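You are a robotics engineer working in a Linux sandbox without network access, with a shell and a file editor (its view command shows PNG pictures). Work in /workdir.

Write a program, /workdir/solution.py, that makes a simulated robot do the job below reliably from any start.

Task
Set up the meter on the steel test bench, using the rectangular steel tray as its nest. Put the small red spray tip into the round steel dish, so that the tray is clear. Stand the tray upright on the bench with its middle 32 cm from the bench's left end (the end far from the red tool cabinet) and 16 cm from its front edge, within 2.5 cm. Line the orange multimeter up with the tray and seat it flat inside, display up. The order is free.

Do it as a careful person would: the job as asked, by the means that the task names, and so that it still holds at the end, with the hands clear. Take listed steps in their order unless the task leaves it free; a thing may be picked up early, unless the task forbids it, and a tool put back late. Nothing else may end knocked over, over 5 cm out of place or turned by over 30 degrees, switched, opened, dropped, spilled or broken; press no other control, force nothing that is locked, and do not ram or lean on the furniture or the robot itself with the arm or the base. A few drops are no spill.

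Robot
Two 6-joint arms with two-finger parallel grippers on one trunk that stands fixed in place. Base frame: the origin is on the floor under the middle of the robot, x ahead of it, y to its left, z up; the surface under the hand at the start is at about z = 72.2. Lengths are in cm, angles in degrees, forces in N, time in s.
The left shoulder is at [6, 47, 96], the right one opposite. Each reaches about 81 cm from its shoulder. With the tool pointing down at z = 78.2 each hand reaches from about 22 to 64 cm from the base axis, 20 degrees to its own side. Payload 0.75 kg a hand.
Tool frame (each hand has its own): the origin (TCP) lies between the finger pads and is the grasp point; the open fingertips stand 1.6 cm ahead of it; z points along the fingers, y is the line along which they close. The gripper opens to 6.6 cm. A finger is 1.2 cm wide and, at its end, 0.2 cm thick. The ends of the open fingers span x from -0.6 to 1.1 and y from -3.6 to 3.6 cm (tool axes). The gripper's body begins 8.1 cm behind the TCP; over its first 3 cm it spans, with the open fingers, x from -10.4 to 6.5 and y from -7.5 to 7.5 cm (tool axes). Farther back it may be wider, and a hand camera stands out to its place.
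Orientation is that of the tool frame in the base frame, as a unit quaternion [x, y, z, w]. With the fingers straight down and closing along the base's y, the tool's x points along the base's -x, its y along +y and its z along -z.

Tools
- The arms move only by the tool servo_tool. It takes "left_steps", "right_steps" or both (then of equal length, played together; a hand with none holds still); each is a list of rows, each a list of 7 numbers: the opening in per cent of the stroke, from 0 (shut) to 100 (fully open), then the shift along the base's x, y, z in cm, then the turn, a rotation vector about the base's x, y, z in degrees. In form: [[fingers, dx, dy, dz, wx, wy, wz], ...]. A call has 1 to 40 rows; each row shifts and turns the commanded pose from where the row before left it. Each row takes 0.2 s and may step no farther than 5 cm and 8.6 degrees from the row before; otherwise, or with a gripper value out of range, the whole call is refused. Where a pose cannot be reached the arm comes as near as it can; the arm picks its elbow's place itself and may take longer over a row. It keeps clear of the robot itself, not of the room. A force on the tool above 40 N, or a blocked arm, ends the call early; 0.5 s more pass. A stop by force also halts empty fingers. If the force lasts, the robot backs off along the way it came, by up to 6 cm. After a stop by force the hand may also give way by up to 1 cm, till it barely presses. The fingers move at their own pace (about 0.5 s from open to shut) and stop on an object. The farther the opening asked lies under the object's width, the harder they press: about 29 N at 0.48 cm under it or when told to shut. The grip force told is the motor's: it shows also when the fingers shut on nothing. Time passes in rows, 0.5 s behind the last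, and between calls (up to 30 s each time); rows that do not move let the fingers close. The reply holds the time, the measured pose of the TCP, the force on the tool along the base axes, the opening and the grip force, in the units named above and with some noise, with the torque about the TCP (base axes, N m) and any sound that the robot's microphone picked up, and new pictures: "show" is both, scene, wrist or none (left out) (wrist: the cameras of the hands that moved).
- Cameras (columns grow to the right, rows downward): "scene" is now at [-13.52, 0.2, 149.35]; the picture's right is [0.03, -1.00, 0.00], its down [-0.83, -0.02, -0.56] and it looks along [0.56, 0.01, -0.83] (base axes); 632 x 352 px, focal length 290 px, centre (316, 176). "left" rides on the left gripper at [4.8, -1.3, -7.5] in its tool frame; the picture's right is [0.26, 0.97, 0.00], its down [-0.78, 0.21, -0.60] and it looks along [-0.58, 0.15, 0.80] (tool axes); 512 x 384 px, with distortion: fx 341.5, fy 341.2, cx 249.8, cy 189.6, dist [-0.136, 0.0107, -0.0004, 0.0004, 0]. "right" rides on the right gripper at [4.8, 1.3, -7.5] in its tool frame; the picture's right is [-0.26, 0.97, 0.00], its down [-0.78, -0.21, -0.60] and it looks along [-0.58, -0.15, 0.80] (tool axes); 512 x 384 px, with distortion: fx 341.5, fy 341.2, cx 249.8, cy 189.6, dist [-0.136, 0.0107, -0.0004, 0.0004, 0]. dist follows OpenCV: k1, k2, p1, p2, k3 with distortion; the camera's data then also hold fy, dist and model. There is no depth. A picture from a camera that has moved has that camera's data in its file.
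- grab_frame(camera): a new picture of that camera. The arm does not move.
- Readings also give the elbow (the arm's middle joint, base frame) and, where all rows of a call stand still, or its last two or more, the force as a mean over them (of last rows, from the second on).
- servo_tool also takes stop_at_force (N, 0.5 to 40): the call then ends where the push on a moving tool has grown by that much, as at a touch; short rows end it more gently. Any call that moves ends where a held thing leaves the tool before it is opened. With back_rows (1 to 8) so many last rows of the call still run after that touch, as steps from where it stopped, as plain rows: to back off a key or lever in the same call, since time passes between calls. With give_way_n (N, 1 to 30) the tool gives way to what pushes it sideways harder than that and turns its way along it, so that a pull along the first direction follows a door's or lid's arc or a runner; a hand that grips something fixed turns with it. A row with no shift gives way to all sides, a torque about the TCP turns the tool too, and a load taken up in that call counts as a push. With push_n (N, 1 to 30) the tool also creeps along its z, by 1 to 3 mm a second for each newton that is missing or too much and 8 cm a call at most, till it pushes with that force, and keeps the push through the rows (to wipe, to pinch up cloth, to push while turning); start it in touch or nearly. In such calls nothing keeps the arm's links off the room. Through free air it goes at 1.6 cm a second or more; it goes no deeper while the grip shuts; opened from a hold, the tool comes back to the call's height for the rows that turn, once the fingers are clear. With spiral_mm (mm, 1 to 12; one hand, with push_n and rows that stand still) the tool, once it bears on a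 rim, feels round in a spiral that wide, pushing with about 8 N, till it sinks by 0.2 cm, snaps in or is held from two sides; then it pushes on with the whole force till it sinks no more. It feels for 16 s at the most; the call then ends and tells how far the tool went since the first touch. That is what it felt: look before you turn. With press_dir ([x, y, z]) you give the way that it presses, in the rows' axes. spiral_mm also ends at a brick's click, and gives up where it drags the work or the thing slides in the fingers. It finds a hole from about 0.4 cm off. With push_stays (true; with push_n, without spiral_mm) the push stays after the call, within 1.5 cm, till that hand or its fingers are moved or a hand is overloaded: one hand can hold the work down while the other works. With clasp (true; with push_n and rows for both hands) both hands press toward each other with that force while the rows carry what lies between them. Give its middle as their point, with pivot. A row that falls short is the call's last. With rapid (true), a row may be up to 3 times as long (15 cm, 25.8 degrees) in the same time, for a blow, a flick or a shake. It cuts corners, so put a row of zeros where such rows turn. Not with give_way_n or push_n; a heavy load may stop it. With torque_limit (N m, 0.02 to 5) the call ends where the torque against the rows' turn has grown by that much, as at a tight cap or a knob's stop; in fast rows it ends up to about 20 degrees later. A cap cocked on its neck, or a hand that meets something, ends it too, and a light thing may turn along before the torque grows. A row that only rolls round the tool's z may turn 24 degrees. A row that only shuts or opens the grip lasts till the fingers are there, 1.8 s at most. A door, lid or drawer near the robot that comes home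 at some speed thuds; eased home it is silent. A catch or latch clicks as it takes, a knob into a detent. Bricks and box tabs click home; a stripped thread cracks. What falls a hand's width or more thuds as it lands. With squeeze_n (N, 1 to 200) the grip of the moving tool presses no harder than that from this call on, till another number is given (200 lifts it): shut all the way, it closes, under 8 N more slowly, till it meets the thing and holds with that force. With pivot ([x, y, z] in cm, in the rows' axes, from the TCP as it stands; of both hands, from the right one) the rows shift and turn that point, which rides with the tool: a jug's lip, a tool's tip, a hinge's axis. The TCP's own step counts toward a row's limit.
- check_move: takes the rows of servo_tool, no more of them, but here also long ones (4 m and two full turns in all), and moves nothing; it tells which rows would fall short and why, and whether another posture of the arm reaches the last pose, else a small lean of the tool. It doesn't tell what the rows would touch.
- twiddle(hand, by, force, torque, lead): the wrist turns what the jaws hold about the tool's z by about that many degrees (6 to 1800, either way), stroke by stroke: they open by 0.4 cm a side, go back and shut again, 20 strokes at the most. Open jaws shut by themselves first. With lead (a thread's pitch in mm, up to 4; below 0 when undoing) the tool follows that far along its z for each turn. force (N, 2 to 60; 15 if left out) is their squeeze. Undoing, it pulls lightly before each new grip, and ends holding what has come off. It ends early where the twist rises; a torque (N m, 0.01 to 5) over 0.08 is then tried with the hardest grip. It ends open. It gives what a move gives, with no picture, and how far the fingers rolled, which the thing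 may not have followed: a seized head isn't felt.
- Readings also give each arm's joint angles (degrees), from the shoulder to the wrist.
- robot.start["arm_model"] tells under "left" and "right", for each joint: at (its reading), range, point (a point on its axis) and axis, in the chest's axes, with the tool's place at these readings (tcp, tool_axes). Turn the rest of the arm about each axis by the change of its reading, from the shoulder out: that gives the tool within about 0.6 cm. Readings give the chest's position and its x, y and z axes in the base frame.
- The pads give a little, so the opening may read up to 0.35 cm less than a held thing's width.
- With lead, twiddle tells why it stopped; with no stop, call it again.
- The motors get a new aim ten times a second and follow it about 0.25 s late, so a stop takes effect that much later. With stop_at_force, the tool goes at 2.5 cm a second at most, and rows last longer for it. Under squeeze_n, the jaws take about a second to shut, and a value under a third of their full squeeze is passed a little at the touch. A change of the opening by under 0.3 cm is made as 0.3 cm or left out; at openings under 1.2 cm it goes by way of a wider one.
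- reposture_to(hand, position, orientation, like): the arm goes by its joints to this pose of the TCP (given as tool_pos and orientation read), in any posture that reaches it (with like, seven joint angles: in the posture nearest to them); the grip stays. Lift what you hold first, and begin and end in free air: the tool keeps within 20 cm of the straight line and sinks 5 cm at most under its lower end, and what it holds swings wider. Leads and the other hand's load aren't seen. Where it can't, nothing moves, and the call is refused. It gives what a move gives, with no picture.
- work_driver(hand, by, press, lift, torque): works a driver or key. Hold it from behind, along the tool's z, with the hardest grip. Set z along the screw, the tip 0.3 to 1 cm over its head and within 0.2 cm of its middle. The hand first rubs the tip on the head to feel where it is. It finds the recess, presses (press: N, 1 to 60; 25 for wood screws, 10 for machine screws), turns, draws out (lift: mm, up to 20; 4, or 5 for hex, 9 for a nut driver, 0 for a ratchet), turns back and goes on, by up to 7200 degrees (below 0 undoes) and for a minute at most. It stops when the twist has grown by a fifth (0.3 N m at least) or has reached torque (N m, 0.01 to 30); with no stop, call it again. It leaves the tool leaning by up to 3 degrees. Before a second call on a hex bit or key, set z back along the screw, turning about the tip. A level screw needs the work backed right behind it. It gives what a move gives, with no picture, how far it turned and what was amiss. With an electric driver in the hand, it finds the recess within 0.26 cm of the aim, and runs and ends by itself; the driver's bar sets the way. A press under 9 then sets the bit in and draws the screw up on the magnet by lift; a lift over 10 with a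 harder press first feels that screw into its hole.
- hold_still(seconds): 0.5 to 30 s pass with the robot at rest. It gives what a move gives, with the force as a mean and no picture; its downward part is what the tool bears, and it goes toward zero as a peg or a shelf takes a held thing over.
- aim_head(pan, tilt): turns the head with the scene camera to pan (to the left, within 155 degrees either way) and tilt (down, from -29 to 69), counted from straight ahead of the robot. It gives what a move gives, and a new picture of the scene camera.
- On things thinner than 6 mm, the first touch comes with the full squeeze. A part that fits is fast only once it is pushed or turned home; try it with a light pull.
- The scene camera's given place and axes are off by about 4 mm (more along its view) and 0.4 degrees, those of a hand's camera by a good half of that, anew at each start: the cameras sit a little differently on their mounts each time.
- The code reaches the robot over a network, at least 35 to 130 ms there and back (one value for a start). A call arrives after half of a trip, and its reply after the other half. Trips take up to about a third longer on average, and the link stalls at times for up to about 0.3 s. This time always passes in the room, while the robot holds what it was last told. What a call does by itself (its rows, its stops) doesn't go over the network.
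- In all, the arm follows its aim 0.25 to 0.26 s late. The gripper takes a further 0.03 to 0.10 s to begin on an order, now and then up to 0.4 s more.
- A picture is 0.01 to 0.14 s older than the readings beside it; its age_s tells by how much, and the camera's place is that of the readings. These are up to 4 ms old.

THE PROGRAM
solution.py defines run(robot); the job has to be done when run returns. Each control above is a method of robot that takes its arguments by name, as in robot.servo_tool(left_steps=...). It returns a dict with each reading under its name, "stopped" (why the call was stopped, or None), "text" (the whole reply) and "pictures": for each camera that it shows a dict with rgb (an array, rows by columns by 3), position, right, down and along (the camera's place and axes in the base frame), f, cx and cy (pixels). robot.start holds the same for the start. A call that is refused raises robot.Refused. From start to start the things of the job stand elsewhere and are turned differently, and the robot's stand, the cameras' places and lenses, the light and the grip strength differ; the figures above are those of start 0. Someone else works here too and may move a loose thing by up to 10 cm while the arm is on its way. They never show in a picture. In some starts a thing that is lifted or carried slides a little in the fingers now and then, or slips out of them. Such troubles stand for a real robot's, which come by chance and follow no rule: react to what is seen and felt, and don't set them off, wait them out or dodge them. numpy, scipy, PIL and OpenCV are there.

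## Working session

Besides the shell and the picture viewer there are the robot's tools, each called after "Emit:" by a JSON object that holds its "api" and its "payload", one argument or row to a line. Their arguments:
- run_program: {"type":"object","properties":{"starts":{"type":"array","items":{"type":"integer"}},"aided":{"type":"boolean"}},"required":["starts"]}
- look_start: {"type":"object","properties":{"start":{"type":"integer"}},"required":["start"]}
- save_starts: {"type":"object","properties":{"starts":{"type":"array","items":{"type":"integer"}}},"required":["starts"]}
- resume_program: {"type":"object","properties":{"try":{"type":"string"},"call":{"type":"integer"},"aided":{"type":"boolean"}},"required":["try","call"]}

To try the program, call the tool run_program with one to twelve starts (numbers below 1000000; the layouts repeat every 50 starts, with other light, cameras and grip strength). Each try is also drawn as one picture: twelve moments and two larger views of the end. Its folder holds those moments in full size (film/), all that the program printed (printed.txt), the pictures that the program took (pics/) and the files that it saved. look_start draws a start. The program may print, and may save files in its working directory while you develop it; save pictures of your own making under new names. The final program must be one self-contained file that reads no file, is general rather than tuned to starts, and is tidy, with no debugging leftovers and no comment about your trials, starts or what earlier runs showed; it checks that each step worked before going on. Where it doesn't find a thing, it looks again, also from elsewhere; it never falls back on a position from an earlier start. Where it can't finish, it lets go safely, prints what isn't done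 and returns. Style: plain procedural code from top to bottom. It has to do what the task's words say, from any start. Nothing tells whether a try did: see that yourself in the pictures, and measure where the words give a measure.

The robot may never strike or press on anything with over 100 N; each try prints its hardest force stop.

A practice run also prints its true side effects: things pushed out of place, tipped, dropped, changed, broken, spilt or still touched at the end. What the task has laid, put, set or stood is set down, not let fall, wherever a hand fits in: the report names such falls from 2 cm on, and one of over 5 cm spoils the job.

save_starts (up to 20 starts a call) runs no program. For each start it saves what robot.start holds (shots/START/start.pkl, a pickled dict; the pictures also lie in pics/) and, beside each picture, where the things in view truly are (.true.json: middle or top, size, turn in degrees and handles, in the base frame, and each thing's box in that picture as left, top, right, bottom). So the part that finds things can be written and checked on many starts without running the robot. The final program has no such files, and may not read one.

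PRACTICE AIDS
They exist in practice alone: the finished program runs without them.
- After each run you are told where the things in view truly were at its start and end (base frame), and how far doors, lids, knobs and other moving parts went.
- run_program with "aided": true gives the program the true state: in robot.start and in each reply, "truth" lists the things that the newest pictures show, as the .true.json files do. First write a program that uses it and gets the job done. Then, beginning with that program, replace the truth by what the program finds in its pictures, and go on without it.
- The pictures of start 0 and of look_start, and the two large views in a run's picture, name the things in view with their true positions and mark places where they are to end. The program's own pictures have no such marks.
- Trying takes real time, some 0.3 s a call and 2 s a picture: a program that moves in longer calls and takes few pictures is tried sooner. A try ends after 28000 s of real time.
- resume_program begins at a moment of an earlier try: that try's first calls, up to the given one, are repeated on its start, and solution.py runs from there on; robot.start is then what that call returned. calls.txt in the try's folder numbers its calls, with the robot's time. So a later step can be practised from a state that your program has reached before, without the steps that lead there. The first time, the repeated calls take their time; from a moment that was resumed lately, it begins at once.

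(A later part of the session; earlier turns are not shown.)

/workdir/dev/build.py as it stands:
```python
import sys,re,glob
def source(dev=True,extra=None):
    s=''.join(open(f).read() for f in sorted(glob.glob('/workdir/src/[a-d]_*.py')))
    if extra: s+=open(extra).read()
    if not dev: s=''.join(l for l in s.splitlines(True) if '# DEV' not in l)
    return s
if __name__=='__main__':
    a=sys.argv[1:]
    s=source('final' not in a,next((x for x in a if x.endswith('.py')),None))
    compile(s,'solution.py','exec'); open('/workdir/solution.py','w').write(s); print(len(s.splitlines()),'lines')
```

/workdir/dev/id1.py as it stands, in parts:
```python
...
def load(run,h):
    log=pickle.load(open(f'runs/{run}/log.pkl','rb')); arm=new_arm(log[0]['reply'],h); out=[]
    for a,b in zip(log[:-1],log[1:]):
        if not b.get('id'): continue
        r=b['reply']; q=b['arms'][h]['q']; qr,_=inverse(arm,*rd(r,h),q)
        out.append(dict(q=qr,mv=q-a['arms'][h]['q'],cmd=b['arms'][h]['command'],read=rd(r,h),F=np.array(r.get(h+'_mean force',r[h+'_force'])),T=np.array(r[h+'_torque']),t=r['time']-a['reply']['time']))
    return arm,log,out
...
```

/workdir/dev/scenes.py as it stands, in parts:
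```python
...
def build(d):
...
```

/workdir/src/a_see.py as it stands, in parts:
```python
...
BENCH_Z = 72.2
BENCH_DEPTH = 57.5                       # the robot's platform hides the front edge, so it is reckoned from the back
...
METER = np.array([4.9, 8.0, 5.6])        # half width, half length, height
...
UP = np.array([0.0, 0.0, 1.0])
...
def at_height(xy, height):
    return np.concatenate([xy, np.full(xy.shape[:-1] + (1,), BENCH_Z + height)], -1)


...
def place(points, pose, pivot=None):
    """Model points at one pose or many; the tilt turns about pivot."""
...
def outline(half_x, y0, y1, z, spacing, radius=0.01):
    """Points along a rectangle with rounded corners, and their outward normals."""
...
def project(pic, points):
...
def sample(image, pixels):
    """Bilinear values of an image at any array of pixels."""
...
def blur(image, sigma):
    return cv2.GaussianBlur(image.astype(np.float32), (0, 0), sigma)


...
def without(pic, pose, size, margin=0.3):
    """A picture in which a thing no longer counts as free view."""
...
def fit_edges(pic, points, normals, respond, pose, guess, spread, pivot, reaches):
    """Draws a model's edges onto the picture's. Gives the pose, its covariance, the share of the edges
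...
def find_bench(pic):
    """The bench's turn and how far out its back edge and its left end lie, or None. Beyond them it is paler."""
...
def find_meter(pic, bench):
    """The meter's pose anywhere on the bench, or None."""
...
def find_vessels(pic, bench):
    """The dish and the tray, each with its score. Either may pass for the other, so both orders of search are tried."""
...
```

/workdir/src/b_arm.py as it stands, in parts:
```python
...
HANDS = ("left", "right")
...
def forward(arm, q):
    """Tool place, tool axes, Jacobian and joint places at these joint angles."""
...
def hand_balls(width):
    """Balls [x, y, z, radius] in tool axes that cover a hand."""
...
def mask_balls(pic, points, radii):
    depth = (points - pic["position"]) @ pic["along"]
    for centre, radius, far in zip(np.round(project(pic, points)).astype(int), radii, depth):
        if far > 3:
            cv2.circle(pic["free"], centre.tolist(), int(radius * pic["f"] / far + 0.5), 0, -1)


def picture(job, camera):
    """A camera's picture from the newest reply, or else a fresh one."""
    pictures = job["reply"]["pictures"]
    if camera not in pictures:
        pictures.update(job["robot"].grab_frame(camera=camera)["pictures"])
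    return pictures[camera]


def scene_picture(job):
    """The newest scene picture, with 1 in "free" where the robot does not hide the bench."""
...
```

View /workdir/viz/pf1.png

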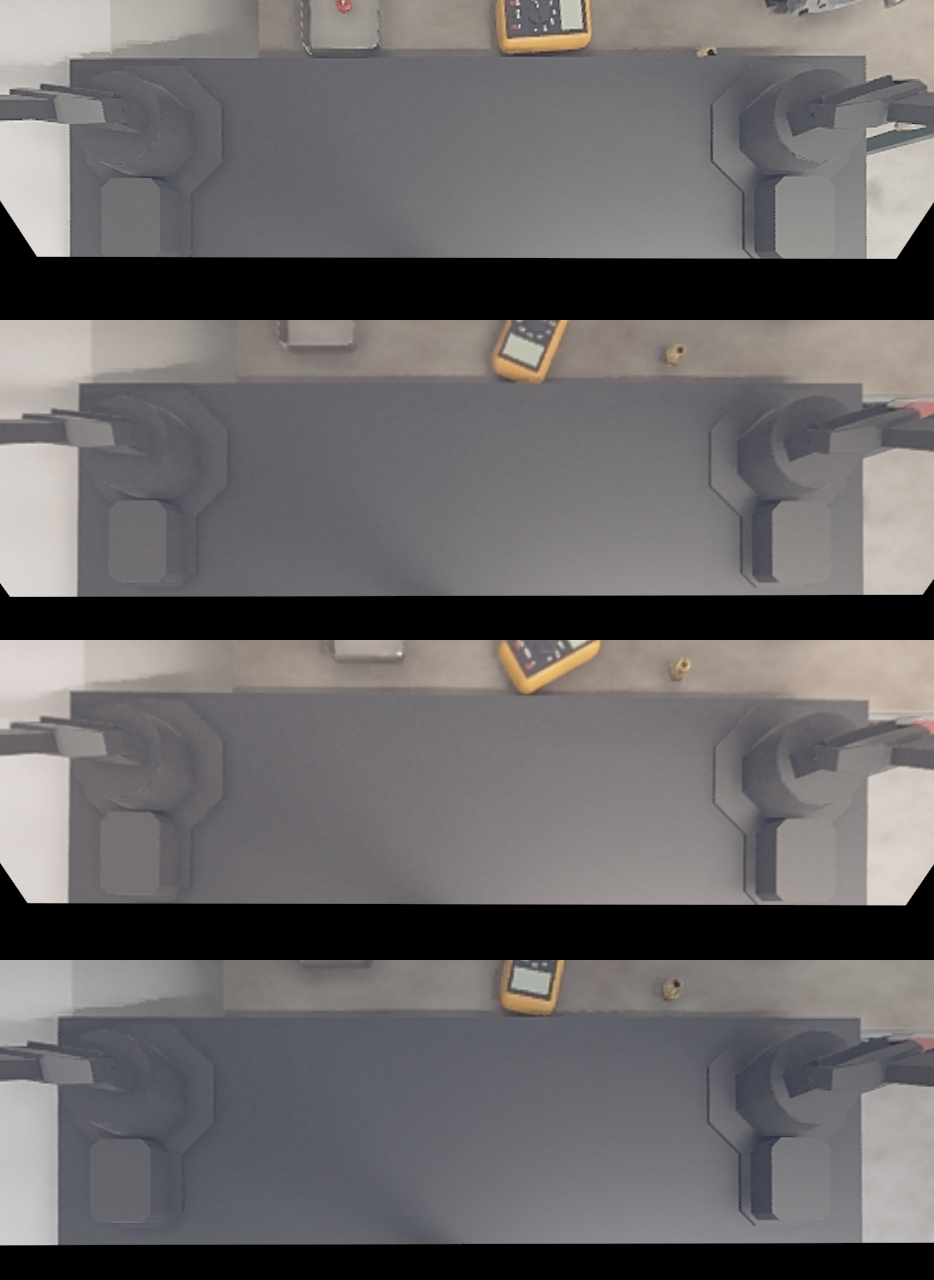

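```bash
cd /workdir; cat > dev/pf2.py <<'E'
import pickle, numpy as np, sys, io, contextlib
sys.path.insert(0,'/workdir/dev')
import build
exec(build.source(False))
np.set_printoptions(precision=2,suppress=True,linewidth=200)
D=pickle.load(open('/tmp/pf.pkl','rb'))
def armmask(job):
    pic = picture(job, "scene")
    pic = dict(pic, free=np.ones(pic["rgb"].shape[:2], np.float32))
    for arm in (job[hand] for hand in HANDS):
        balls, joints = hand_balls(arm["width"]), forward(arm, arm["q"])[3]
        mask_balls(pic, arm["p"] + balls[:, :3] @ arm["R"].T, balls[:, 3] + 0.4)
        mask_balls(pic, np.linspace(joints[[1, 2]], joints[[2, 4]], 10).reshape(-1, 3), [4.5] * 20)
    return pic
def fitp(pic,front,half,z):
    points, out = outline(front+20,-half,half,0,1.0)
    keep=points[:,0]>-15+20-0*front
    points=points[keep]-[20,0,0]+z*UP; out=out[keep]
    light=blur(pic["rgb"].mean(2),0.6)
    c=pic["position"]
    fit=fit_edges(pic,points-c,out,lambda px:np.gradient(sample(light,px),axis=1)*2,np.r_[c,0,0,0],np.r_[c,0,0,0],np.array([1,1,1,1,1,1.0]),None,[12,6,3,1.5,1.5])
    return fit
def corrected(pic,pose):
    c=pic["position"]
    R=(place(np.eye(3),pose)-pose[:3]).T
    return dict(pic,position=c+R.T@(c-pose[:3]),**{k:R.T@pic[k] for k in ("right","down","along")})
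if __name__=='__main__':
    front,half,z=map(float,sys.argv[1:4])
    rows=[]
    for n,d in D.items():
        job=dict(d['job'],reply=d['reply']); pic=armmask(job)
        f=fitp(pic,front,half,z); e=f['pose']-np.r_[pic['position'],0,0,0]
        rows.append(np.r_[e,f['view'],f['found'],np.sqrt(np.diag(f['doubt']))])
    rows=np.array(rows); print(rows[:12]); print(rows.mean(0)); print(rows.std(0)); print(rows.min(0))
E
python3 dev/pf2.py 17.3 59.6 84
```

```text
[[ 0.4   0.32  0.08  0.88 -0.3  -0.36  0.85  0.71  1.35  2.51  0.21  0.56  1.16  1.02]
 [ 0.28  0.23 -0.74  0.49 -0.38  0.03  0.87  0.75  1.41  2.49  0.18  0.56  1.17  1.06]
 [ 0.44  0.19  0.28 -0.02 -0.15 -0.29  0.86  0.7   1.35  2.48  0.19  0.56  1.15  1.02]
 [ 0.81  0.18  0.73  0.12  0.42 -0.04  0.87  0.79  1.22  2.36  0.16  0.55  1.09  0.91]
 [ 0.41  0.28  0.68  0.33 -0.02 -0.13  0.87  0.72  1.28  2.43  0.19  0.55  1.12  0.96]
 [ 0.68  0.43 -0.26  0.59 -0.12 -0.79  0.87  0.67  1.22  2.41  0.18  0.55  1.12  0.92]
 [ 1.42  0.12  0.5   0.39  0.29 -0.92  0.86  0.83  1.11  2.25  0.16  0.53  1.04  0.83]
 [ 0.6   0.42  0.13  0.19  0.35 -0.4   0.87  0.74  1.52  2.54  0.2   0.58  1.18  1.14]
 [ 0.6  -0.27  0.13 -0.25  0.15 -0.62  0.85  0.76  1.33  2.47  0.2   0.56  1.14  1.  ]
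 [ 0.56  0.4   0.29  0.37 -0.06 -0.5   0.87  0.73  1.24  2.39  0.18  0.54  1.11  0.93]
 [ 0.31 -0.12  0.45 -0.12 -0.19 -0.19  0.84  0.97  1.04  2.24  0.18  0.5   1.03  0.8 ]
 [ 0.95 -0.04  0.52 -0.06 -0.11 -0.28  0.86  0.75  1.37  2.46  0.19  0.57  1.14  1.02]]
[ 0.51  0.11  0.28  0.21 -0.   -0.26  0.86  0.8   1.26  2.4   0.18  0.55  1.11  0.95]
[0.34 0.19 0.38 0.37 0.24 0.25 0.02 0.09 0.14 0.11 0.02 0.03 0.05 0.11]
[-0.18 -0.34 -0.74 -0.6  -0.59 -0.92  0.81  0.67  0.98  2.16  0.15  0.49  1.    0.74]
```

```bash
cd /workdir; cat > dev/pf3.py <<'E'
import sys; sys.path.insert(0,'/workdir/dev')
from pf2 import *
from PIL import Image
ims=[]
for n in list(D)[:9]:
    p=D[n]['reply']['pictures']['scene']
    g=np.stack(np.meshgrid(np.arange(21,14,-0.1),np.arange(65,-65,-0.1),indexing='ij'),-1)
    im=sample(p['rgb'].astype(np.float32),project(p,at_height(g,84-72.2)))
    lg=np.log(im+8); b=lg[...,2]-lg[...,0]; b=b-np.median(b[:20])
    ims.append(np.uint8(np.clip(im/140,0,1)**0.8*255)); ims.append(np.uint8(np.dstack([np.clip(b/0.5+0.3,0,1)*255]*3)))
Image.fromarray(np.vstack(ims)).save('/workdir/viz/pf1.png')
E
python3 dev/pf3.py
```

```text
(no output)
```

View /workdir/viz/pf1.png

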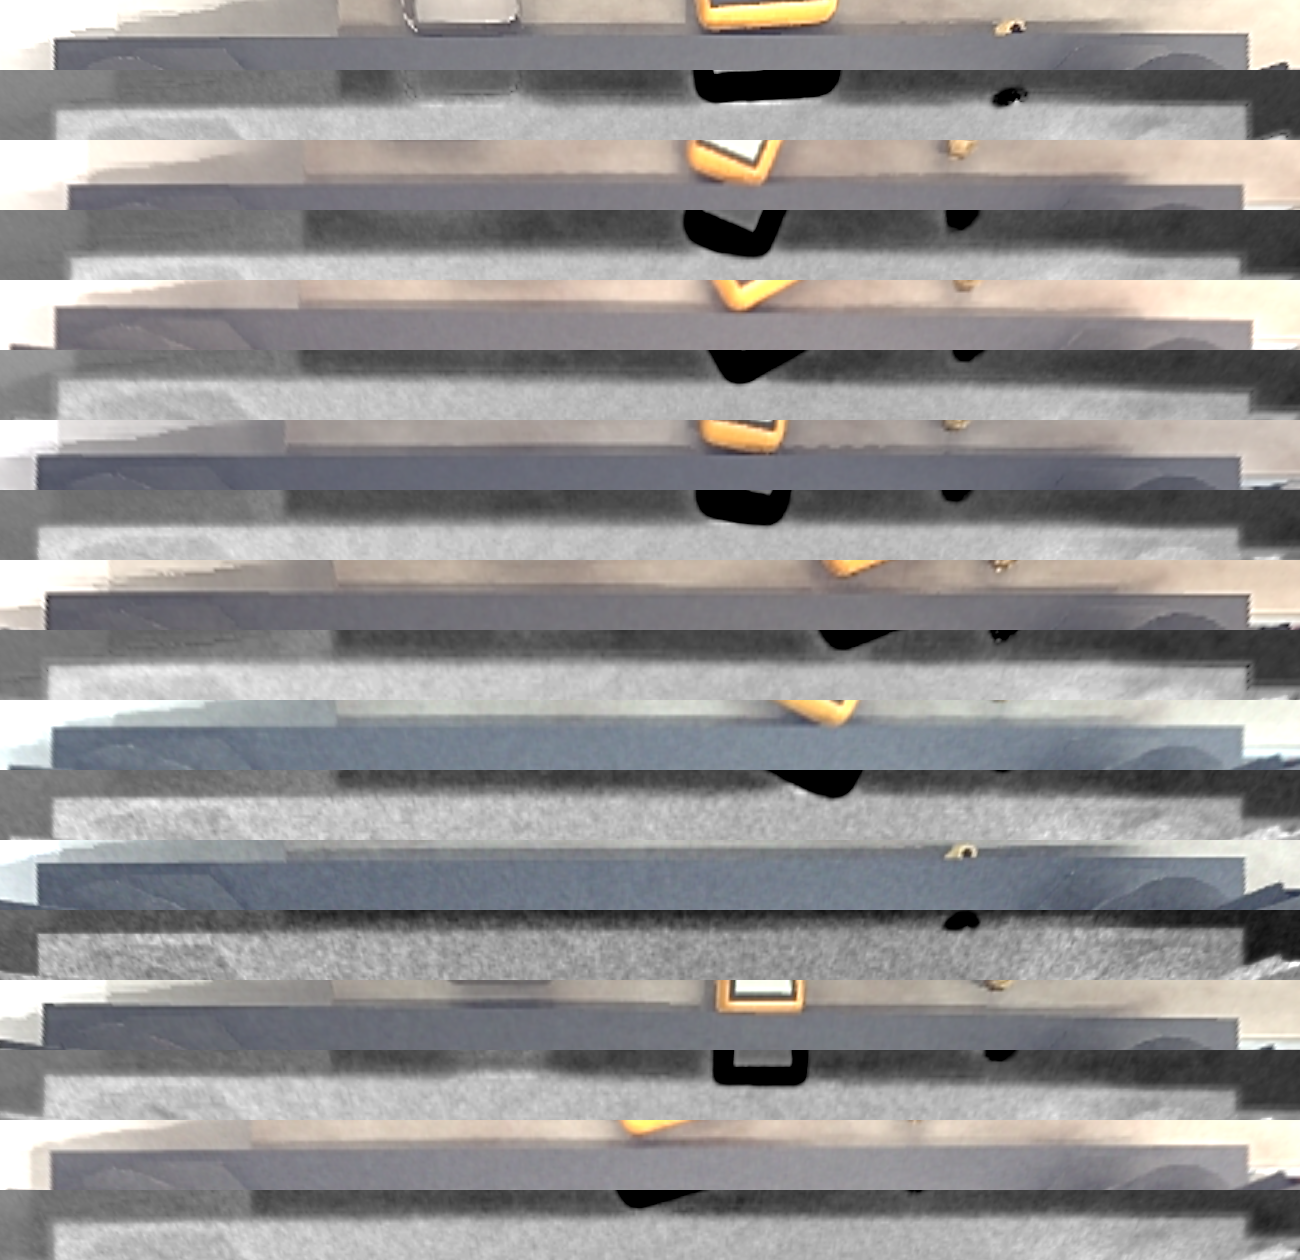

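```bash
cd /workdir; cat > dev/pf4.py <<'E'
import sys; sys.path.insert(0,'/workdir/dev')
from pf2 import *
import os
def fitp(pic,front,half,z,spread=(0.5,0.5,0.5,0.4,0.4,0.4),k=1):
    points, out = outline(front+20,-half,half,0,0.5)
    points=points-[20,0,0]+z*UP
    keep=(points[:,0]>-18)&(np.abs(points[:,1])>49)
    points=points[keep]; out=out[keep]
    light=blur(pic["rgb"].mean(2),0.6)
    c=pic["position"]
    return fit_edges(pic,points-c,out,lambda px:np.gradient(sample(light,px),axis=1)*2,np.r_[c,0,0,0],np.r_[c,0,0,0],np.array(spread)*k,None,[9,4,2,1.5,1.5])
if not os.path.exists('/tmp/pfm.pkl'):
    M={}
    for n,d in D.items():
        job=dict(d['job'],reply=d['reply']); pic=scene_picture(job)
        b=find_bench(pic); m=find_meter(pic,b); (dish,_),(tray,_)=find_vessels(without(pic,m,METER),b)
        M[n]=(b,m,dish,tray)
    pickle.dump(M,open('/tmp/pfm.pkl','wb'))
M=pickle.load(open('/tmp/pfm.pkl','rb'))
def remap(pic,cp,xy,h):
    ray=at_height(np.array(xy[:2]),h)-pic['position']
    A=np.array([pic[k] for k in ('right','down','along')]);B=np.array([cp[k] for k in ('right','down','along')])
    ray=B.T@(A@ray); return (cp['position']+ray*(BENCH_Z+h-cp['position'][2])/ray[2])[:2]
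def ev(front,half,z,k=1,on=True,show=False):
    rows=[];P=[]
    for n,d in D.items():
        job=dict(d['job'],reply=d['reply']); pic=armmask(job); T=d['truth']
        f=fitp(pic,front,half,z,k=k); cp=corrected(pic,f['pose']) if on else pic
        P.append(np.r_[f['pose']-np.r_[pic['position'],0,0,0],f['view'],f['found']])
        b,m,dish,tray=M[n]
        bb=[v for k_,v in T.items() if 'bench' in k_][0]; g=np.array(bb.get('centre',bb.get('top'))[:2])-5
        back=remap(pic,cp,[b['back'],10],0)[0]; left=remap(pic,cp,[b['back']-13,b['left']],0)[1]
        ge=np.array([back-BENCH_DEPTH+16,left-32])-g
        te=remap(pic,cp,tray,2.1)-T['steel drip tray']['centre'][:2]
        me=remap(pic,cp,m,4.65)-T['orange multimeter']['centre'][:2]
        de=remap(pic,cp,dish,4.2)-T['steel parts dish']['centre'][:2]
        rows.append(np.r_[ge-te,ge,te,me,de])
    rows=np.array(rows);P=np.array(P)
    print(front,half,z,k,on,'\n pose mean',P.mean(0),'sd',P.std(0),'min',P.min(0)[6:],'\n  mean',rows.mean(0),'\n  sd  ',rows.std(0),'\n  max ',np.abs(rows-rows.mean(0)).max(0))
if __name__=='__main__':
    ev(17.3,59.6,84,on=False); ev(17.3,59.6,84); ev(17.3,59.6,84,k=3)
E
python3 dev/pf4.py
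```

```text
Traceback (most recent call last):
  File "/workdir/dev/pf4.py", line 41, in <module>
    ev(17.3,59.6,84,on=False); ev(17.3,59.6,84); ev(17.3,59.6,84,k=3)
    ~~^^^^^^^^^^^^^^^^^^^^^^^
  File "/workdir/dev/pf4.py", line 36, in ev
    de=remap(pic,cp,dish,4.2)-T['steel parts dish']['centre'][:2]
                              ~^^^^^^^^^^^^^^^^^^^^
KeyError: 'steel parts dish'
```

```bash
cd /workdir; sed -i "s/T\['steel parts dish'\]\['centre'\]\[:2\]/(T.get('steel parts dish') or {'centre':[np.nan]*2})['centre'][:2]/; s/rows.mean(0)/np.nanmean(rows,0)/g; s/rows.std(0)/np.nanstd(rows,0)/; s/np.abs(rows-np.nanmean(rows,0)).max(0)/np.nanmax(np.abs(rows-np.nanmean(rows,0)),0)/" dev/pf4.py; python3 dev/pf4.py
```

```text
17.3 59.6 84 1 False 
 pose mean [ 0.14  0.01  0.3  -0.01  0.06 -0.08  0.67  0.99] sd [0.22 0.13 0.37 0.21 0.19 0.19 0.06 0.01] min [0.57 0.96] 
  mean [ 0.04 -0.01  0.11 -0.07  0.07 -0.06  0.24  0.15  0.5   0.15] 
  sd   [0.49 0.23 0.99 0.59 0.6  0.45 0.56 0.4  0.82 0.48] 
  max  [1.31 0.75 2.64 1.58 1.56 1.15 1.84 1.   2.4  1.04]
17.3 59.6 84 1 True 
 pose mean [ 0.14  0.01  0.3  -0.01  0.06 -0.08  0.67  0.99] sd [0.22 0.13 0.37 0.21 0.19 0.19 0.06 0.01] min [0.57 0.96] 
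  mean [-0.21 -0.14 -0.67 -0.38 -0.46 -0.25 -0.23  0.14 -0.12  0.04] 
  sd   [0.28 0.14 0.31 0.13 0.2  0.1  0.09 0.09 0.32 0.2 ] 
  max  [0.73 0.43 1.31 0.51 1.03 0.38 0.49 0.45 0.8  0.66]
17.3 59.6 84 3 True 
 pose mean [ 0.2  -0.08  0.31  0.01  0.1  -0.04  0.67  0.99] sd [0.28 0.21 0.37 0.21 0.23 0.24 0.06 0.01] min [0.57 0.97] 
  mean [-0.16 -0.14 -0.61 -0.36 -0.44 -0.22 -0.22  0.15 -0.08  0.06] 
  sd   [0.26 0.12 0.28 0.12 0.21 0.12 0.09 0.11 0.29 0.22] 
  max  [0.82 0.32 1.42 0.62 1.24 0.67 0.57 0.8  0.76 0.99]
```

```bash
cd /workdir; python3 - <<'E'
import sys; sys.path.insert(0,'dev')
from pf4 import *
for a in [(17.6,59.9,84),(17.5,59.9,84),(17.5,60,83.8),(17.0,59,85),(18,60.8,83)]: ev(*a,k=2)
E
```

```text
17.6 59.9 84 2 True 
 pose mean [ 0.07 -0.03 -0.02  0.    0.08 -0.03  0.67  0.99] sd [0.26 0.14 0.37 0.21 0.2  0.22 0.06 0.01] min [0.56 0.96] 
  mean [ 0.01 -0.04 -0.05 -0.19 -0.06 -0.14  0.14  0.08  0.4   0.08] 
  sd   [0.27 0.13 0.29 0.12 0.22 0.12 0.09 0.1  0.3  0.2 ] 
  max  [0.74 0.34 1.62 0.64 1.29 0.55 0.63 0.65 0.89 0.88]
17.5 59.9 84 2 True 
 pose mean [ 0.15 -0.03 -0.02  0.    0.08 -0.04  0.67  0.99] sd [0.25 0.15 0.37 0.22 0.21 0.22 0.06 0.01] min [0.57 0.96] 
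  mean [-0.01 -0.05 -0.17 -0.19 -0.17 -0.14  0.03  0.08  0.29  0.08] 
  sd   [0.26 0.13 0.29 0.12 0.22 0.12 0.09 0.1  0.31 0.2 ] 
  max  [0.72 0.33 1.59 0.65 1.28 0.56 0.62 0.65 0.87 0.88]
17.5 60 83.8 2 True 
 pose mean [ 0.19 -0.03  0.07  0.01  0.08 -0.04  0.67  1.  ] sd [0.25 0.15 0.37 0.21 0.2  0.22 0.06 0.01] min [0.58 0.97] 
  mean [-0.06 -0.08 -0.33 -0.25 -0.27 -0.18 -0.07  0.09  0.15  0.06] 
  sd   [0.26 0.13 0.23 0.1  0.16 0.1  0.06 0.06 0.29 0.18] 
  max  [0.73 0.32 0.49 0.27 0.46 0.26 0.24 0.19 0.74 0.4 ]
17.0 59 85 2 True 
 pose mean [ 0.17 -0.04 -0.04 -0.    0.08 -0.05  0.66  0.99] sd [0.27 0.17 0.37 0.22 0.21 0.21 0.06 0.01] min [0.56 0.96] 
  mean [-0.01 -0.05 -0.21 -0.19 -0.2  -0.14  0.    0.08  0.26  0.09] 
  sd   [0.28 0.13 0.33 0.13 0.23 0.13 0.11 0.11 0.33 0.22] 
  max  [0.78 0.4  1.61 0.61 1.28 0.54 0.68 0.64 1.32 0.86]
18 60.8 83 2 True 
 pose mean [ 0.11 -0.03  0.    0.    0.08 -0.04  0.67  0.99] sd [0.26 0.15 0.38 0.22 0.21 0.22 0.06 0.01] min [0.56 0.95] 
  mean [-0.02 -0.06 -0.17 -0.21 -0.15 -0.15  0.05  0.09  0.3   0.08] 
  sd   [0.28 0.13 0.3  0.12 0.21 0.12 0.09 0.09 0.3  0.21] 
  max  [0.77 0.38 1.65 0.62 1.3  0.55 0.63 0.66 0.91 0.88]
```

```bash
cd /workdir; wc -l src/*; cat src/a_see.py
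```

```text
  440 src/a_see.py
  307 src/b_arm.py
  255 src/c_plan.py
  510 src/d_job.py
 1512 total
"""Sets up the multimeter in the steel tray.

The meter is slid into line beside the tray's place with shut fingers, the tray is carried there by one wall, and
the red tip is put into the dish. The meter is wider than a gripper opens, so both hands then clasp it between
their lower fingertips and seat it. Before each step the head camera surveys the bench, which also checks the
step before; the hand cameras refine what it found.
Poses of things are [x, y, z of the underside, heading of the short axis, tilt about x, tilt about y].
"""
import cv2
import numpy as np
from numpy.linalg import norm
from scipy.spatial.transform import Rotation as Rot
import copy, pickle, time  # DEV
LOG = []  # DEV
np.set_printoptions(precision=2, suppress=True, linewidth=220)  # DEV

BENCH_Z = 72.2
BENCH_DEPTH = 57.5                       # the robot's platform hides the front edge, so it is reckoned from the back
FROM_LEFT, FROM_FRONT = 32.0, 16.0
METER = np.array([4.9, 8.0, 5.6])        # half width, half length, height
PLATE = np.array([3.8, 6.83, 4.65])      # the meter's dark face: half width, half length, height
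DISPLAY = np.array([3.05, 2.5, 5.97])    # half width, from, to
TRAY = np.array([6.48, 8.98, 3.5])       # half width, half length, height
DISH = np.array([7.4, 7.4, 4.2])
TIP = np.array([1.5, 1.5, 3.0])
DISC = np.array([1.4, 0.97])             # the tip's red foot: radius, height
TRAY_FLOOR, DISH_FLOOR = 0.4, 1.4
PLATFORM = np.array([18.7, 78.0, 84.0])  # the robot's own platform: front, underside, top
MOTOR = np.array([14.0, 78.0])           # the fixed motor begins this far from the bench's front edge and left end
GRID = np.stack(np.meshgrid(np.arange(0, 95, 0.5), np.arange(-80, 70, 0.5), indexing="ij"), -1)
UP = np.array([0.0, 0.0, 1.0])
FLAT = np.array([1, 1, 1e-3, 1, 1e-3, 1e-3])
SURE = 0.55                              # the score from which the tray or the dish counts as found


# ---------------------------------------------------------------- geometry

def unit(v):
    return v / (norm(v, axis=-1, keepdims=True) + 1e-12)


def heading(degrees):
    angle = np.radians(degrees)
    return np.stack([np.cos(angle), np.sin(angle), 0 * angle], -1)


def bearing(v):
    return np.degrees(np.arctan2(v[..., 1], v[..., 0]))


def wrap(degrees, period=360):
    return (degrees + period / 2) % period - period / 2


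def spin(vector):
    return cv2.Rodrigues(np.array(vector, float))[0]


def spin_of(matrix):
    return Rot.from_matrix(matrix).as_rotvec()


def axes_of(degrees):
    return np.array([heading(degrees)[:2], heading(degrees + 90)[:2]])


def at_height(xy, height):
    return np.concatenate([xy, np.full(xy.shape[:-1] + (1,), BENCH_Z + height)], -1)


def flat_pose(xy, turn=0.0):
    return np.array([xy[0], xy[1], BENCH_Z, turn, 0, 0], float)


def place(points, pose, pivot=None):
    """Model points at one pose or many; the tilt turns about pivot."""
    many = pose.reshape(-1, 6)
    zero = np.zeros(len(many))
    turn = Rot.from_rotvec(np.c_[zero, zero, many[:, 3]], degrees=True).as_matrix()
    tilt = Rot.from_rotvec(np.c_[many[:, 4:6], zero], degrees=True).as_matrix()
    about = many[:, None, :3] if pivot is None else pivot
    out = (points @ turn.transpose(0, 2, 1) + many[:, None, :3] - about) @ tilt.transpose(0, 2, 1) + about
    return out.reshape(pose.shape[:-1] + points.shape)


def outline(half_x, y0, y1, z, spacing, radius=0.01):
    """Points along a rectangle with rounded corners, and their outward normals."""
    corners = np.array([[-half_x, y0, z], [half_x, y0, z], [half_x, y1, z], [-half_x, y1, z]])
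    points = np.vstack([np.linspace(a, b, max(2, int(norm(b - a) / spacing)) + 2)[1:-1]
                        for a, b in zip(corners, np.roll(corners, -1, 0))])
    core = np.clip(points, corners[0] + [radius, radius, 0], corners[2] - [radius, radius, 0])
    normals = unit(points - core)
    return core + radius * normals, normals


def underside(poses, spacing=1.0):
    """Points round the meter's underside at one pose or many."""
    return place(outline(METER[0], -METER[1], METER[1], 0, spacing, 1.5)[0], poses)


def beyond(xy, pose, size):
    """How far points lie outside a thing's footprint; below zero inside it."""
    over = np.abs((xy[..., :2] - pose[:2]) @ axes_of(pose[3]).T) - size[:2] + 1.5
    return norm(np.maximum(over, 0), axis=-1) + np.minimum(over.max(-1), 0) - 1.5


def disc(radius):
    return cv2.getStructuringElement(cv2.MORPH_ELLIPSE, (int(4 * radius) + 1,) * 2)


# ---------------------------------------------------------------- pictures

def project(pic, points):
    q = (points - pic["position"]) @ np.array([pic["right"], pic["down"], pic["along"]]).T
    depth = np.maximum(q[..., 2], 0.5)
    x, y = q[..., 0] / depth, q[..., 1] / depth
    if "dist" in pic:
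        k1, k2, p1, p2 = pic["dist"][:4]
        r = np.minimum(x * x + y * y, 2.0)
        s = 1 + k1 * r + k2 * r * r
        x, y = x * s + 2 * p1 * x * y + p2 * (r + 2 * x * x), y * s + p1 * (r + 2 * y * y) + 2 * p2 * x * y
    return np.stack([pic["cx"] + pic["f"] * x, pic["cy"] + pic.get("fy", pic["f"]) * y], -1)


def sample(image, pixels):
    """Bilinear values of an image at any array of pixels."""
    flat = pixels.reshape(-1, 2).astype(np.float32)
    n = len(flat)
    flat = np.vstack([flat, np.zeros((-n % 512, 2), np.float32)]).reshape(-1, 512, 2)
    out = cv2.remap(image, flat, None, cv2.INTER_LINEAR, borderMode=cv2.BORDER_CONSTANT, borderValue=0)
    return out.reshape((-1,) + image.shape[2:])[:n].reshape(pixels.shape[:-1] + image.shape[2:])


def read(pic, layers, points):
    """The values of each layer where a picture shows these points."""
    return np.moveaxis(sample(np.dstack(layers).astype(np.float32), project(pic, points)), -1, 0)


def blur(image, sigma):
    return cv2.GaussianBlur(image.astype(np.float32), (0, 0), sigma)


def lightness(pic, sigma):
    return blur(np.log(pic["rgb"].mean(2) + 8.0), sigma)


def orangeness(pic):
    r, g, b = blur(pic["rgb"], 0.6).transpose(2, 0, 1)
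    hue = (g - b) / np.maximum(r - b, 1)
    vivid = np.clip(((r - b) / (r + g + b + 25) - 0.17) / 0.12, 0, 1)
    return vivid * np.clip((hue - 0.2) / 0.15, 0, 1) * np.clip((0.95 - hue) / 0.15, 0, 1)


def redness(pic):
    r, g, b = blur(pic["rgb"], 0.6).transpose(2, 0, 1)
    hue = (g - b) / np.maximum(r - b, 1)
    return np.clip(((r - g) / (r + g + 20) - 0.14) / 0.12, 0, 1) * np.clip((0.4 - hue) / 0.15, 0, 1)


def against_bench(pic):
    """How much lighter and how much bluer than the bench each pixel of a scene picture is."""
    logs = blur(np.log(pic["rgb"] + 8.0), 0.7)
    middle = read(pic, [logs, pic["free"]], at_height(GRID[66:120, 110:210], 0))
    logs -= np.median(middle[:3, middle[3] > 0.99], axis=1)
    return logs.mean(2), logs[..., 2] - logs[..., 0]


def without(pic, pose, size, margin=0.3):
    """A picture in which a thing no longer counts as free view."""
    ring = outline(size[0] + margin, -size[1] - margin, size[1] + margin, 0, 1.0, 1.5)[0]
    points = place(np.vstack([ring, ring + UP * min(size[2], PLATE[2])]), pose)
    points = points[(points - pic["position"]) @ pic["along"] > 1]
    free = pic["free"].copy()
    if len(points) > 2:
        cv2.fillConvexPoly(free, cv2.convexHull(project(pic, points).astype(np.int32)), 0)
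    return dict(pic, free=free)


# ---------------------------------------------------------------- fitting models

def search(score, guess, spread, rounds=9, count=900):
    """Cross-entropy search for the pose with the best score."""
    rng = np.random.default_rng(0)
    poses = guess + rng.normal(size=(3 * count, 6)) * spread
    for k in range(rounds):
        value = score(poses) - 0.006 * (((poses - guess) / spread) ** 2).sum(1)
        best = poses[np.argsort(-value)[:40]]
        step = (best[rng.integers(0, 40, count)] - best[rng.integers(0, 40, count)]) * 0.5
        step += rng.normal(size=(count, 6)) * spread * 0.1 * 0.7 ** k
        poses = np.vstack([best, best[rng.integers(0, 20, count)] + step])
    return best[0], score(best[:1])[0]


def scan(score, places, turns):
    """The best pose near the best of many places, and its score."""
    poses = np.vstack([np.c_[at_height(places, 0), np.tile([turn, 0, 0], (len(places), 1))] for turn in turns])
    values = np.concatenate([score(part) for part in np.array_split(poses, len(poses) // 4000 + 1)])
    found = []
    for _ in range(6):
        best = poses[values.argmax()]
        values[norm(poses[:, :2] - best[:2], axis=1) < 3] = -9
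        found.append(search(score, best, FLAT * [1.5, 1.5, 1, 8, 1, 1], 6, 200))
    return max(found, key=lambda pair: pair[1])


def fit_edges(pic, points, normals, respond, pose, guess, spread, pivot, reaches):
    """Draws a model's edges onto the picture's. Gives the pose, its covariance, the share of the edges
    in view, and the share of these that were found."""
    tangents = np.cross(UP, normals)
    for reach in reaches:
        at = project(pic, place(points, pose, pivot))
        across = unit(project(pic, place(points + 0.02 * tangents, pose, pivot)) - at)[:, ::-1] * [1, -1]
        across *= np.sign(((project(pic, place(points + 0.02 * normals, pose, pivot)) - at) * across).sum(1))[:, None]
        offsets = np.arange(-reach - 1, reach + 1.01, 0.25)
        pixels = at[:, None] + offsets[:, None] * across[:, None]
        strength = respond(pixels)
        free = sample(pic["free"], pixels).min(1) > 0.99
        peak = (strength * np.exp(-0.5 * (offsets / (1.2 * reach)) ** 2)).argmax(1)
        top = strength[np.arange(len(peak)), peak]
        near = np.clip(strength - 0.6 * top[:, None], 0, None) * (np.abs(offsets - offsets[peak, None]) < 1.6)
        target = at + ((near * offsets).sum(1) / (near.sum(1) + 1e-9))[:, None] * across
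        found = free & (top > 1)
        for _ in range(4):
            trial = project(pic, place(points, pose + np.vstack([np.zeros(6), 0.01 * np.eye(6)]), pivot))
            miss = ((trial - target) * across).sum(-1)
            slope = (miss[1:] - miss[0]).T / 0.01
            weight = found * np.minimum(top / 3, 1) / (1 + (miss[0] / max(0.3 * reach, 0.5)) ** 2) ** 2
            firmness = slope.T @ (slope * weight[:, None])
            pull = slope.T @ (weight * miss[0]) + (pose - guess) / spread ** 2
            pose = pose - np.linalg.solve(firmness + np.diag(1 / spread ** 2), pull)
    return {"pose": pose, "doubt": np.linalg.inv(firmness / 4 + np.diag(0.1 / spread ** 2)), "view": free.mean(),
            "found": (found & (np.abs(miss[0]) < 1.2)).sum() / max(free.sum(), 1)}


def best_fit(fits, guess, spread):
    return max(fits, key=lambda fit: fit["found"] - 0.02 * norm((fit["pose"] - guess) / spread) ** 2)


def fit_meter(pic, guess, spread, pivot=None):
    """Fits the meter near a guess: first by its colours, then by the edges of its face and display."""
    scale = pic["f"] / norm(guess[:3] - pic["position"])
    eye = (pic["position"] - guess[:3]) @ spin(UP * np.radians(guess[3]))
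    plate, plate_out = outline(PLATE[0], -PLATE[1], PLATE[1], PLATE[2], 0.5)
    plate[(plate_out * (eye - plate)).sum(1) > 0, 2] -= 0.2
    window, window_out = outline(*DISPLAY, PLATE[2] + 0.17, 0.4)
    edges, brighter = np.vstack([plate, window]), np.vstack([plate_out, -window_out])
    ring, out = outline(METER[0] - 0.3, 0.3 - METER[1], METER[1] - 0.3, 3.4, 1.6)
    ring = ring[(out * unit(eye - ring)).sum(1) > -0.35]
    face = np.array([[x, y, PLATE[2]] for x in (-3.1, -1, 1, 3.1) for y in (-6.1, -3.5, -1, 1.7)])
    glass = np.array([[x, y, PLATE[2]] for x in (-2.4, -0.8, 0.8, 2.4) for y in (3.1, 4.2, 5.3)])
    around, out = outline(METER[0] + 1, -METER[1] - 1, METER[1] + 1, 2.2, 2.5)
    around[:, 2] -= 2 * np.clip(out @ unit(eye), 0, 1)
    groups = [ring, face, glass, around, (edges + 0.4 * brighter)[::3], (edges - 0.4 * brighter)[::3]]
    probes, parts = np.vstack(groups), np.cumsum([len(group) for group in groups[:-1]])
    logs = blur(np.log(pic["rgb"] + 10.0), max(0.5, 0.17 * scale))
    orange = blur(orangeness(pic), max(0.5, 0.25 * scale))
    layers = np.dstack([orange, logs[..., 1], np.ones_like(orange), logs[..., 0]]) * pic["free"][..., None]

    def score(poses):
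        *patches, bright, dark = np.split(sample(layers, project(pic, place(probes, poses, pivot))), parts, 1)
        r, f, g, a = (patch.sum(1).T for patch in patches)  # ring, face, glass, around: orange, light, count
        contrast = np.clip(g[1] / (g[2] + 0.01) - f[1] / (f[2] + 0.01), -1, 1.3)
        contrast *= np.minimum(g[2] / 6, 1) * np.minimum(f[2] / 6, 1)
        seen = bright[..., 2] * dark[..., 2] > 0.99
        steps = (np.clip(2 * (bright - dark)[..., 3], -1, 1) * seen).mean(1) / (0.7 * seen.mean(1) + 0.3)
        stray = f[0] / len(face) + g[0] / len(glass) + a[0] / len(around)
        return r[0] / (0.7 * r[2] + 0.3 * len(ring)) + 0.5 * contrast + 2 * steps - stray

    red, green = blur(pic["rgb"][..., 0], 0.6), blur(pic["rgb"][..., 1], 0.6)

    def respond(pixels):
        return np.gradient(np.vstack([sample(red, pixels[:len(plate)]), sample(green, pixels[len(plate):])]), axis=1)

    reaches = np.maximum(max(2.0, 0.6 * scale) * np.array([1, 0.5, 0.25, 0]), 1.5)
    seeds = search(score, guess, spread)[0], search(score, guess, spread / 4, 6, 300)[0], guess
    fits = [fit_edges(pic, edges, brighter, respond, pose, guess, spread, pivot, reaches) for pose in seeds]
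    return best_fit(fits, guess, spread)


def fit_tray(pic, guess, spread, pivot):
    """Fits the tray near a guess in a hand's picture, by its thin bright rim and the foot of its far wall."""
    scale = pic["f"] / norm(guess[:3] - pic["position"])
    light = lightness(pic, 1.0)
    rim, out = outline(TRAY[0], -TRAY[1], TRAY[1], TRAY[2] - 0.03, 0.4, 1.5)
    far = (unit(place(rim, guess) - pic["position"]) * place(out, guess * [0, 0, 0, 1, 0, 0])).sum(1) > 0.25
    foot = (rim - 0.55 * out - (TRAY[2] - 0.7) * UP)[far][::2]
    probes, weights = np.vstack([rim[::2], foot]), np.r_[np.ones(len(rim[::2])), np.full(len(foot), 0.8)]
    edges = np.clip(np.hypot(*np.gradient(light)) / 0.03, 0, 1) + np.clip((light - lightness(pic, 3.0)) / 0.06, 0, 1)
    free = cv2.erode(pic["free"], np.ones((7, 7)))
    layers = np.dstack([blur(edges, 0.12 * scale) * free, free])

    def score(poses):
        value, seen = np.average(sample(layers, project(pic, place(probes, poses, pivot))), 1, weights).T
        return value / (0.7 * seen + 0.3)

    def respond(pixels):
        profile = cv2.blur(sample(light, pixels), (1, 3))
        padded = np.pad(profile, ((0, 0), (10, 10)), "edge")
        before, after = padded[:, :-20], padded[:, 20:]
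        return np.maximum(profile - (before + after) / 2, 0) / 0.03 + np.abs(after - before) / 0.2

    return best_fit([fit_edges(pic, rim, out, respond, pose, guess, spread, pivot, [max(4, 0.3 * scale), 3.5, 3])
                     for pose in (search(score, guess, spread)[0], guess)], guess, spread)


def fit_tip(pic, spot):
    """The spot on which the tip stands, by its disc's far edge, whose size also tells its height; else the guess."""
    guess, out = np.r_[spot, 0, 0, 0], heading(bearing(spot - pic["position"]) + np.r_[-105:-24:4, 25:106:4])
    red = blur(pic["rgb"] @ [1.0, -1.0, 0.0], 0.6)
    reaches = np.maximum(pic["f"] / norm(spot - pic["position"]) * np.array([0.6, 0.3, 0.15, 0]), 1.5)
    fit = fit_edges(pic, DISC[0] * out + DISC[1] * UP, out, lambda pixels: -np.gradient(sample(red, pixels), axis=1),
                    guess, guess, np.array([1, 1, 0.5, 1e-3, 1e-3, 1e-3]), None, reaches)
    print("   fit_tip", fit["pose"][:3] - spot, fit["view"], fit["found"])  # DEV
    return fit["pose"][:3] if fit["view"] > 0.6 and fit["found"] > 0.75 else spot


# ---------------------------------------------------------------- finding things

def find_bench(pic):
    """The bench's turn and how far out its back edge and its left end lie, or None. Beyond them it is paler."""
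    light, blue = against_bench(pic)

    def steps(turn, along, across, axis):
        grid = np.stack(np.meshgrid(along, across, indexing="ij"), -1) @ axes_of(turn)
        pale, free = np.moveaxis(read(pic, [light + 2 * blue, pic["free"]], at_height(grid, 0)), axis + 1, 1)
        inside = np.clip((0.6 - np.abs(pale[:-7])) / 0.3, 0, 1) * free[:-7] * free[7:]
        return (np.clip(pale[7:] - pale[5:-2], -0.5, 0.5) * inside).mean(1)

    along, across, turns = np.arange(50, 105, 0.25), np.arange(-10, 70, 0.25), np.arange(-9, 9.1, 3)
    backs = np.array([steps(turn, along, across[:160], 0) for turn in turns])
    k, edge = np.unravel_index(backs.argmax(), backs.shape)
    lefts = steps(turns[k], along[edge + 5] - np.arange(2, 26, 0.5), across, 1)
    if min(backs.max(), lefts.max()) < 0.06:
        return None
    return {"turn": turns[k], "back": along[edge + 5], "left": across[lefts.argmax() + 5]}


def from_corner(bench, xy):
    """How far points lie from the bench's front edge and from its left end."""
    along, across = np.moveaxis(xy[..., :2] @ axes_of(bench["turn"]).T, -1, 0)
    return along - bench["back"] + BENCH_DEPTH, bench["left"] - across


def on_bench(bench, xy, margin):
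    front, left = from_corner(bench, xy)
    return (front > margin) & (front < BENCH_DEPTH - margin) & (left > margin)


def by_motor(bench, xy, margin):
    front, left = from_corner(bench, xy)
    return (front > MOTOR[0] - margin) & (left > MOTOR[1] - margin)


def find_meter(pic, bench):
    """The meter's pose anywhere on the bench, or None."""
    orange, free = read(pic, [orangeness(pic), pic["free"]], at_height(GRID, 3))
    ring = cv2.circle(np.zeros((41, 41), np.float32), (20, 20), 13, 1, 10)
    middle = GRID.reshape(-1, 2)[(cv2.filter2D(orange * free, -1, ring) * on_bench(bench, GRID, 0)).argmax()]
    for spread in (FLAT * [3, 3, 1, 45, 1, 1], np.array([3, 3, 1.5, 45, 10, 10])):
        fits = [fit_meter(pic, flat_pose(middle, turn), spread) for turn in range(0, 360, 60)]
        fit = max(fits, key=lambda fit: fit["found"] * fit["view"] ** 0.5)
        print("   meter", fit["pose"], fit["view"], fit["found"])  # DEV
        if fit["view"] > 0.4 and fit["found"] > 0.8:
            return fit["pose"]
    return None


def find_tray(pic, bench):
    """The tray's likeliest pose in a scene picture, and its score: dark walls round a plain, pale floor."""
    free = cv2.erode(pic["free"], np.ones((3, 3)))
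    dark = np.clip((lightness(pic, 2.5) - lightness(pic, 0.7)) / 0.12, -1, 1)
    pale = np.clip(against_bench(pic)[0] / 0.15, -1, 1)
    layers = np.dstack([dark * free, 0.25 + 0.75 * free, (0.2 * pale - 0.7 * np.abs(dark)) * free])
    rim, out = outline(TRAY[0] - 0.1, 0.1 - TRAY[1], TRAY[1] - 0.1, 2.7, 2.0)
    floor = np.array([[x, y, 2.0] for x in (-3.5, 0, 3.5) for y in (-6, -3, 3, 6)])
    probes = np.vstack([rim, rim - 1.2 * UP, floor])

    def score(poses):
        walls, inside = np.split(sample(layers, project(pic, place(probes, poses))), [2 * len(rim)], 1)
        toward = unit(pic["position"] - poses[:, :3])
        facing = np.abs((place(out, poses * [0, 0, 0, 1, 0, 0]) * toward[:, None]).sum(-1))
        weight = np.tile(np.minimum(facing + 0.1, 0.35), 2)
        return (walls[..., 0] * weight).sum(1) / (walls[..., 1] * weight).sum(1) + inside[..., 2].mean(1)

    places = np.stack(np.meshgrid(np.arange(22, 72, 0.8), np.arange(-25, 50, 0.8)), -1)
    return scan(score, places[on_bench(bench, places, 4)], np.arange(0, 180, 7.5))


def find_dish(pic, bench):
    """The dish's likeliest pose in a scene picture, and its score: a bright round rim, a pale floor, bench round it."""
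    layers = np.dstack([against_bench(pic)[0], pic["free"]])
    ring = heading(np.arange(0, 360, 12))
    rings = [ring * (DISH[0] + wider) + UP * DISH[2] for wider in (-0.3, 0.8, 2.6)]
    probes = np.vstack([*rings, ring * 3.5 + [1, 0, DISH_FLOOR]])

    def score(poses):
        light, free = sample(layers, project(pic, place(probes, poses))).reshape(-1, 4, len(ring), 2).T
        rim, outside, around, floor = np.moveaxis(light, 1, 0)
        value = np.clip((rim - outside) / 0.1, -1, 1) + np.clip(floor / 0.4, -0.5, 0.5)
        value -= np.clip(-around / 0.3 - 1, 0, 1)
        return (value * free.min(1)).sum(0) / np.maximum(free.min(1).sum(0), 22) / 1.5

    places = GRID[44:, 80:]
    return scan(score, places[on_bench(bench, places, 5) & ~by_motor(bench, places, 3)], [0])


def find_vessels(pic, bench):
    """The dish and the tray, each with its score. Either may pass for the other, so both orders of search are tried."""
    dish, tray = find_dish(pic, bench), find_tray(pic, bench)
    pairs = [(dish, find_tray(without(pic, dish[0], DISH), bench)),
             (find_dish(without(pic, tray[0], TRAY), bench), tray)]
    print("   vessels", *["dish %s %.2f tray %s %.2f;" % (d[0][:2], d[1], t[0][[0, 1, 3]], t[1]) for d, t in pairs])  # DEV
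    return max(pairs, key=lambda pair: pair[0][1] + pair[1][1])


def find_tip(pic, region):
    """Where in a region of the grid the tip lies, or None: a small red disc with nothing red or black round it."""
    light = lightness(pic, 0.7)
    black = light < np.median(light[pic["free"] > 0]) - 0.9
    red, black = read(pic, [redness(pic) * pic["free"], black * pic["free"]], at_height(GRID, TRAY_FLOOR + 0.3))
    ring = np.float32(disc(3.5) - np.pad(disc(2), 3))
    value = cv2.filter2D(red, -1, np.float32(disc(1.5))) / 4 - cv2.filter2D(red + 0.4 * black, -1, ring) / 4
    value *= region
    middle = GRID.reshape(-1, 2)[value.argmax()]
    print("   tip", middle, value.max())  # DEV
    if value.max() < 1.0:
        return None
    fine = middle + np.stack(np.meshgrid(*[np.arange(-2.5, 2.51, 0.1)] * 2), -1)
    red = read(pic, [redness(pic), pic["free"]], at_height(fine, TRAY_FLOOR + 0.55))[0]
    hull = cv2.moments(cv2.convexHull(fine[red > 0.5 * red.max()].astype(np.float32)))
    return np.array([hull["m10"], hull["m01"]]) / hull["m00"] if hull["m00"] > 0.5 else None


def clutter_heights(pic, bench):
    """Heights over the grid of the motor and of the dark and the coloured things, with a margin round them."""
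    light, blue, free = read(pic, [*against_bench(pic), pic["free"]], at_height(GRID, 1))
    shown = (free > 0.9) & on_bench(bench, GRID, 1.5)
    dark = np.uint8((blue > 0.16) & (light < 0.5) & shown)
    heights = cv2.morphologyEx(dark | ((blue < -0.16) & shown), cv2.MORPH_OPEN, disc(0.5)) * np.float32(3.6)
    heights[cv2.morphologyEx(dark, cv2.MORPH_OPEN, disc(3.5)) > 0] = 9
    return np.maximum(cv2.dilate(heights, disc(1)), 30 * by_motor(bench, GRID, 0))
```

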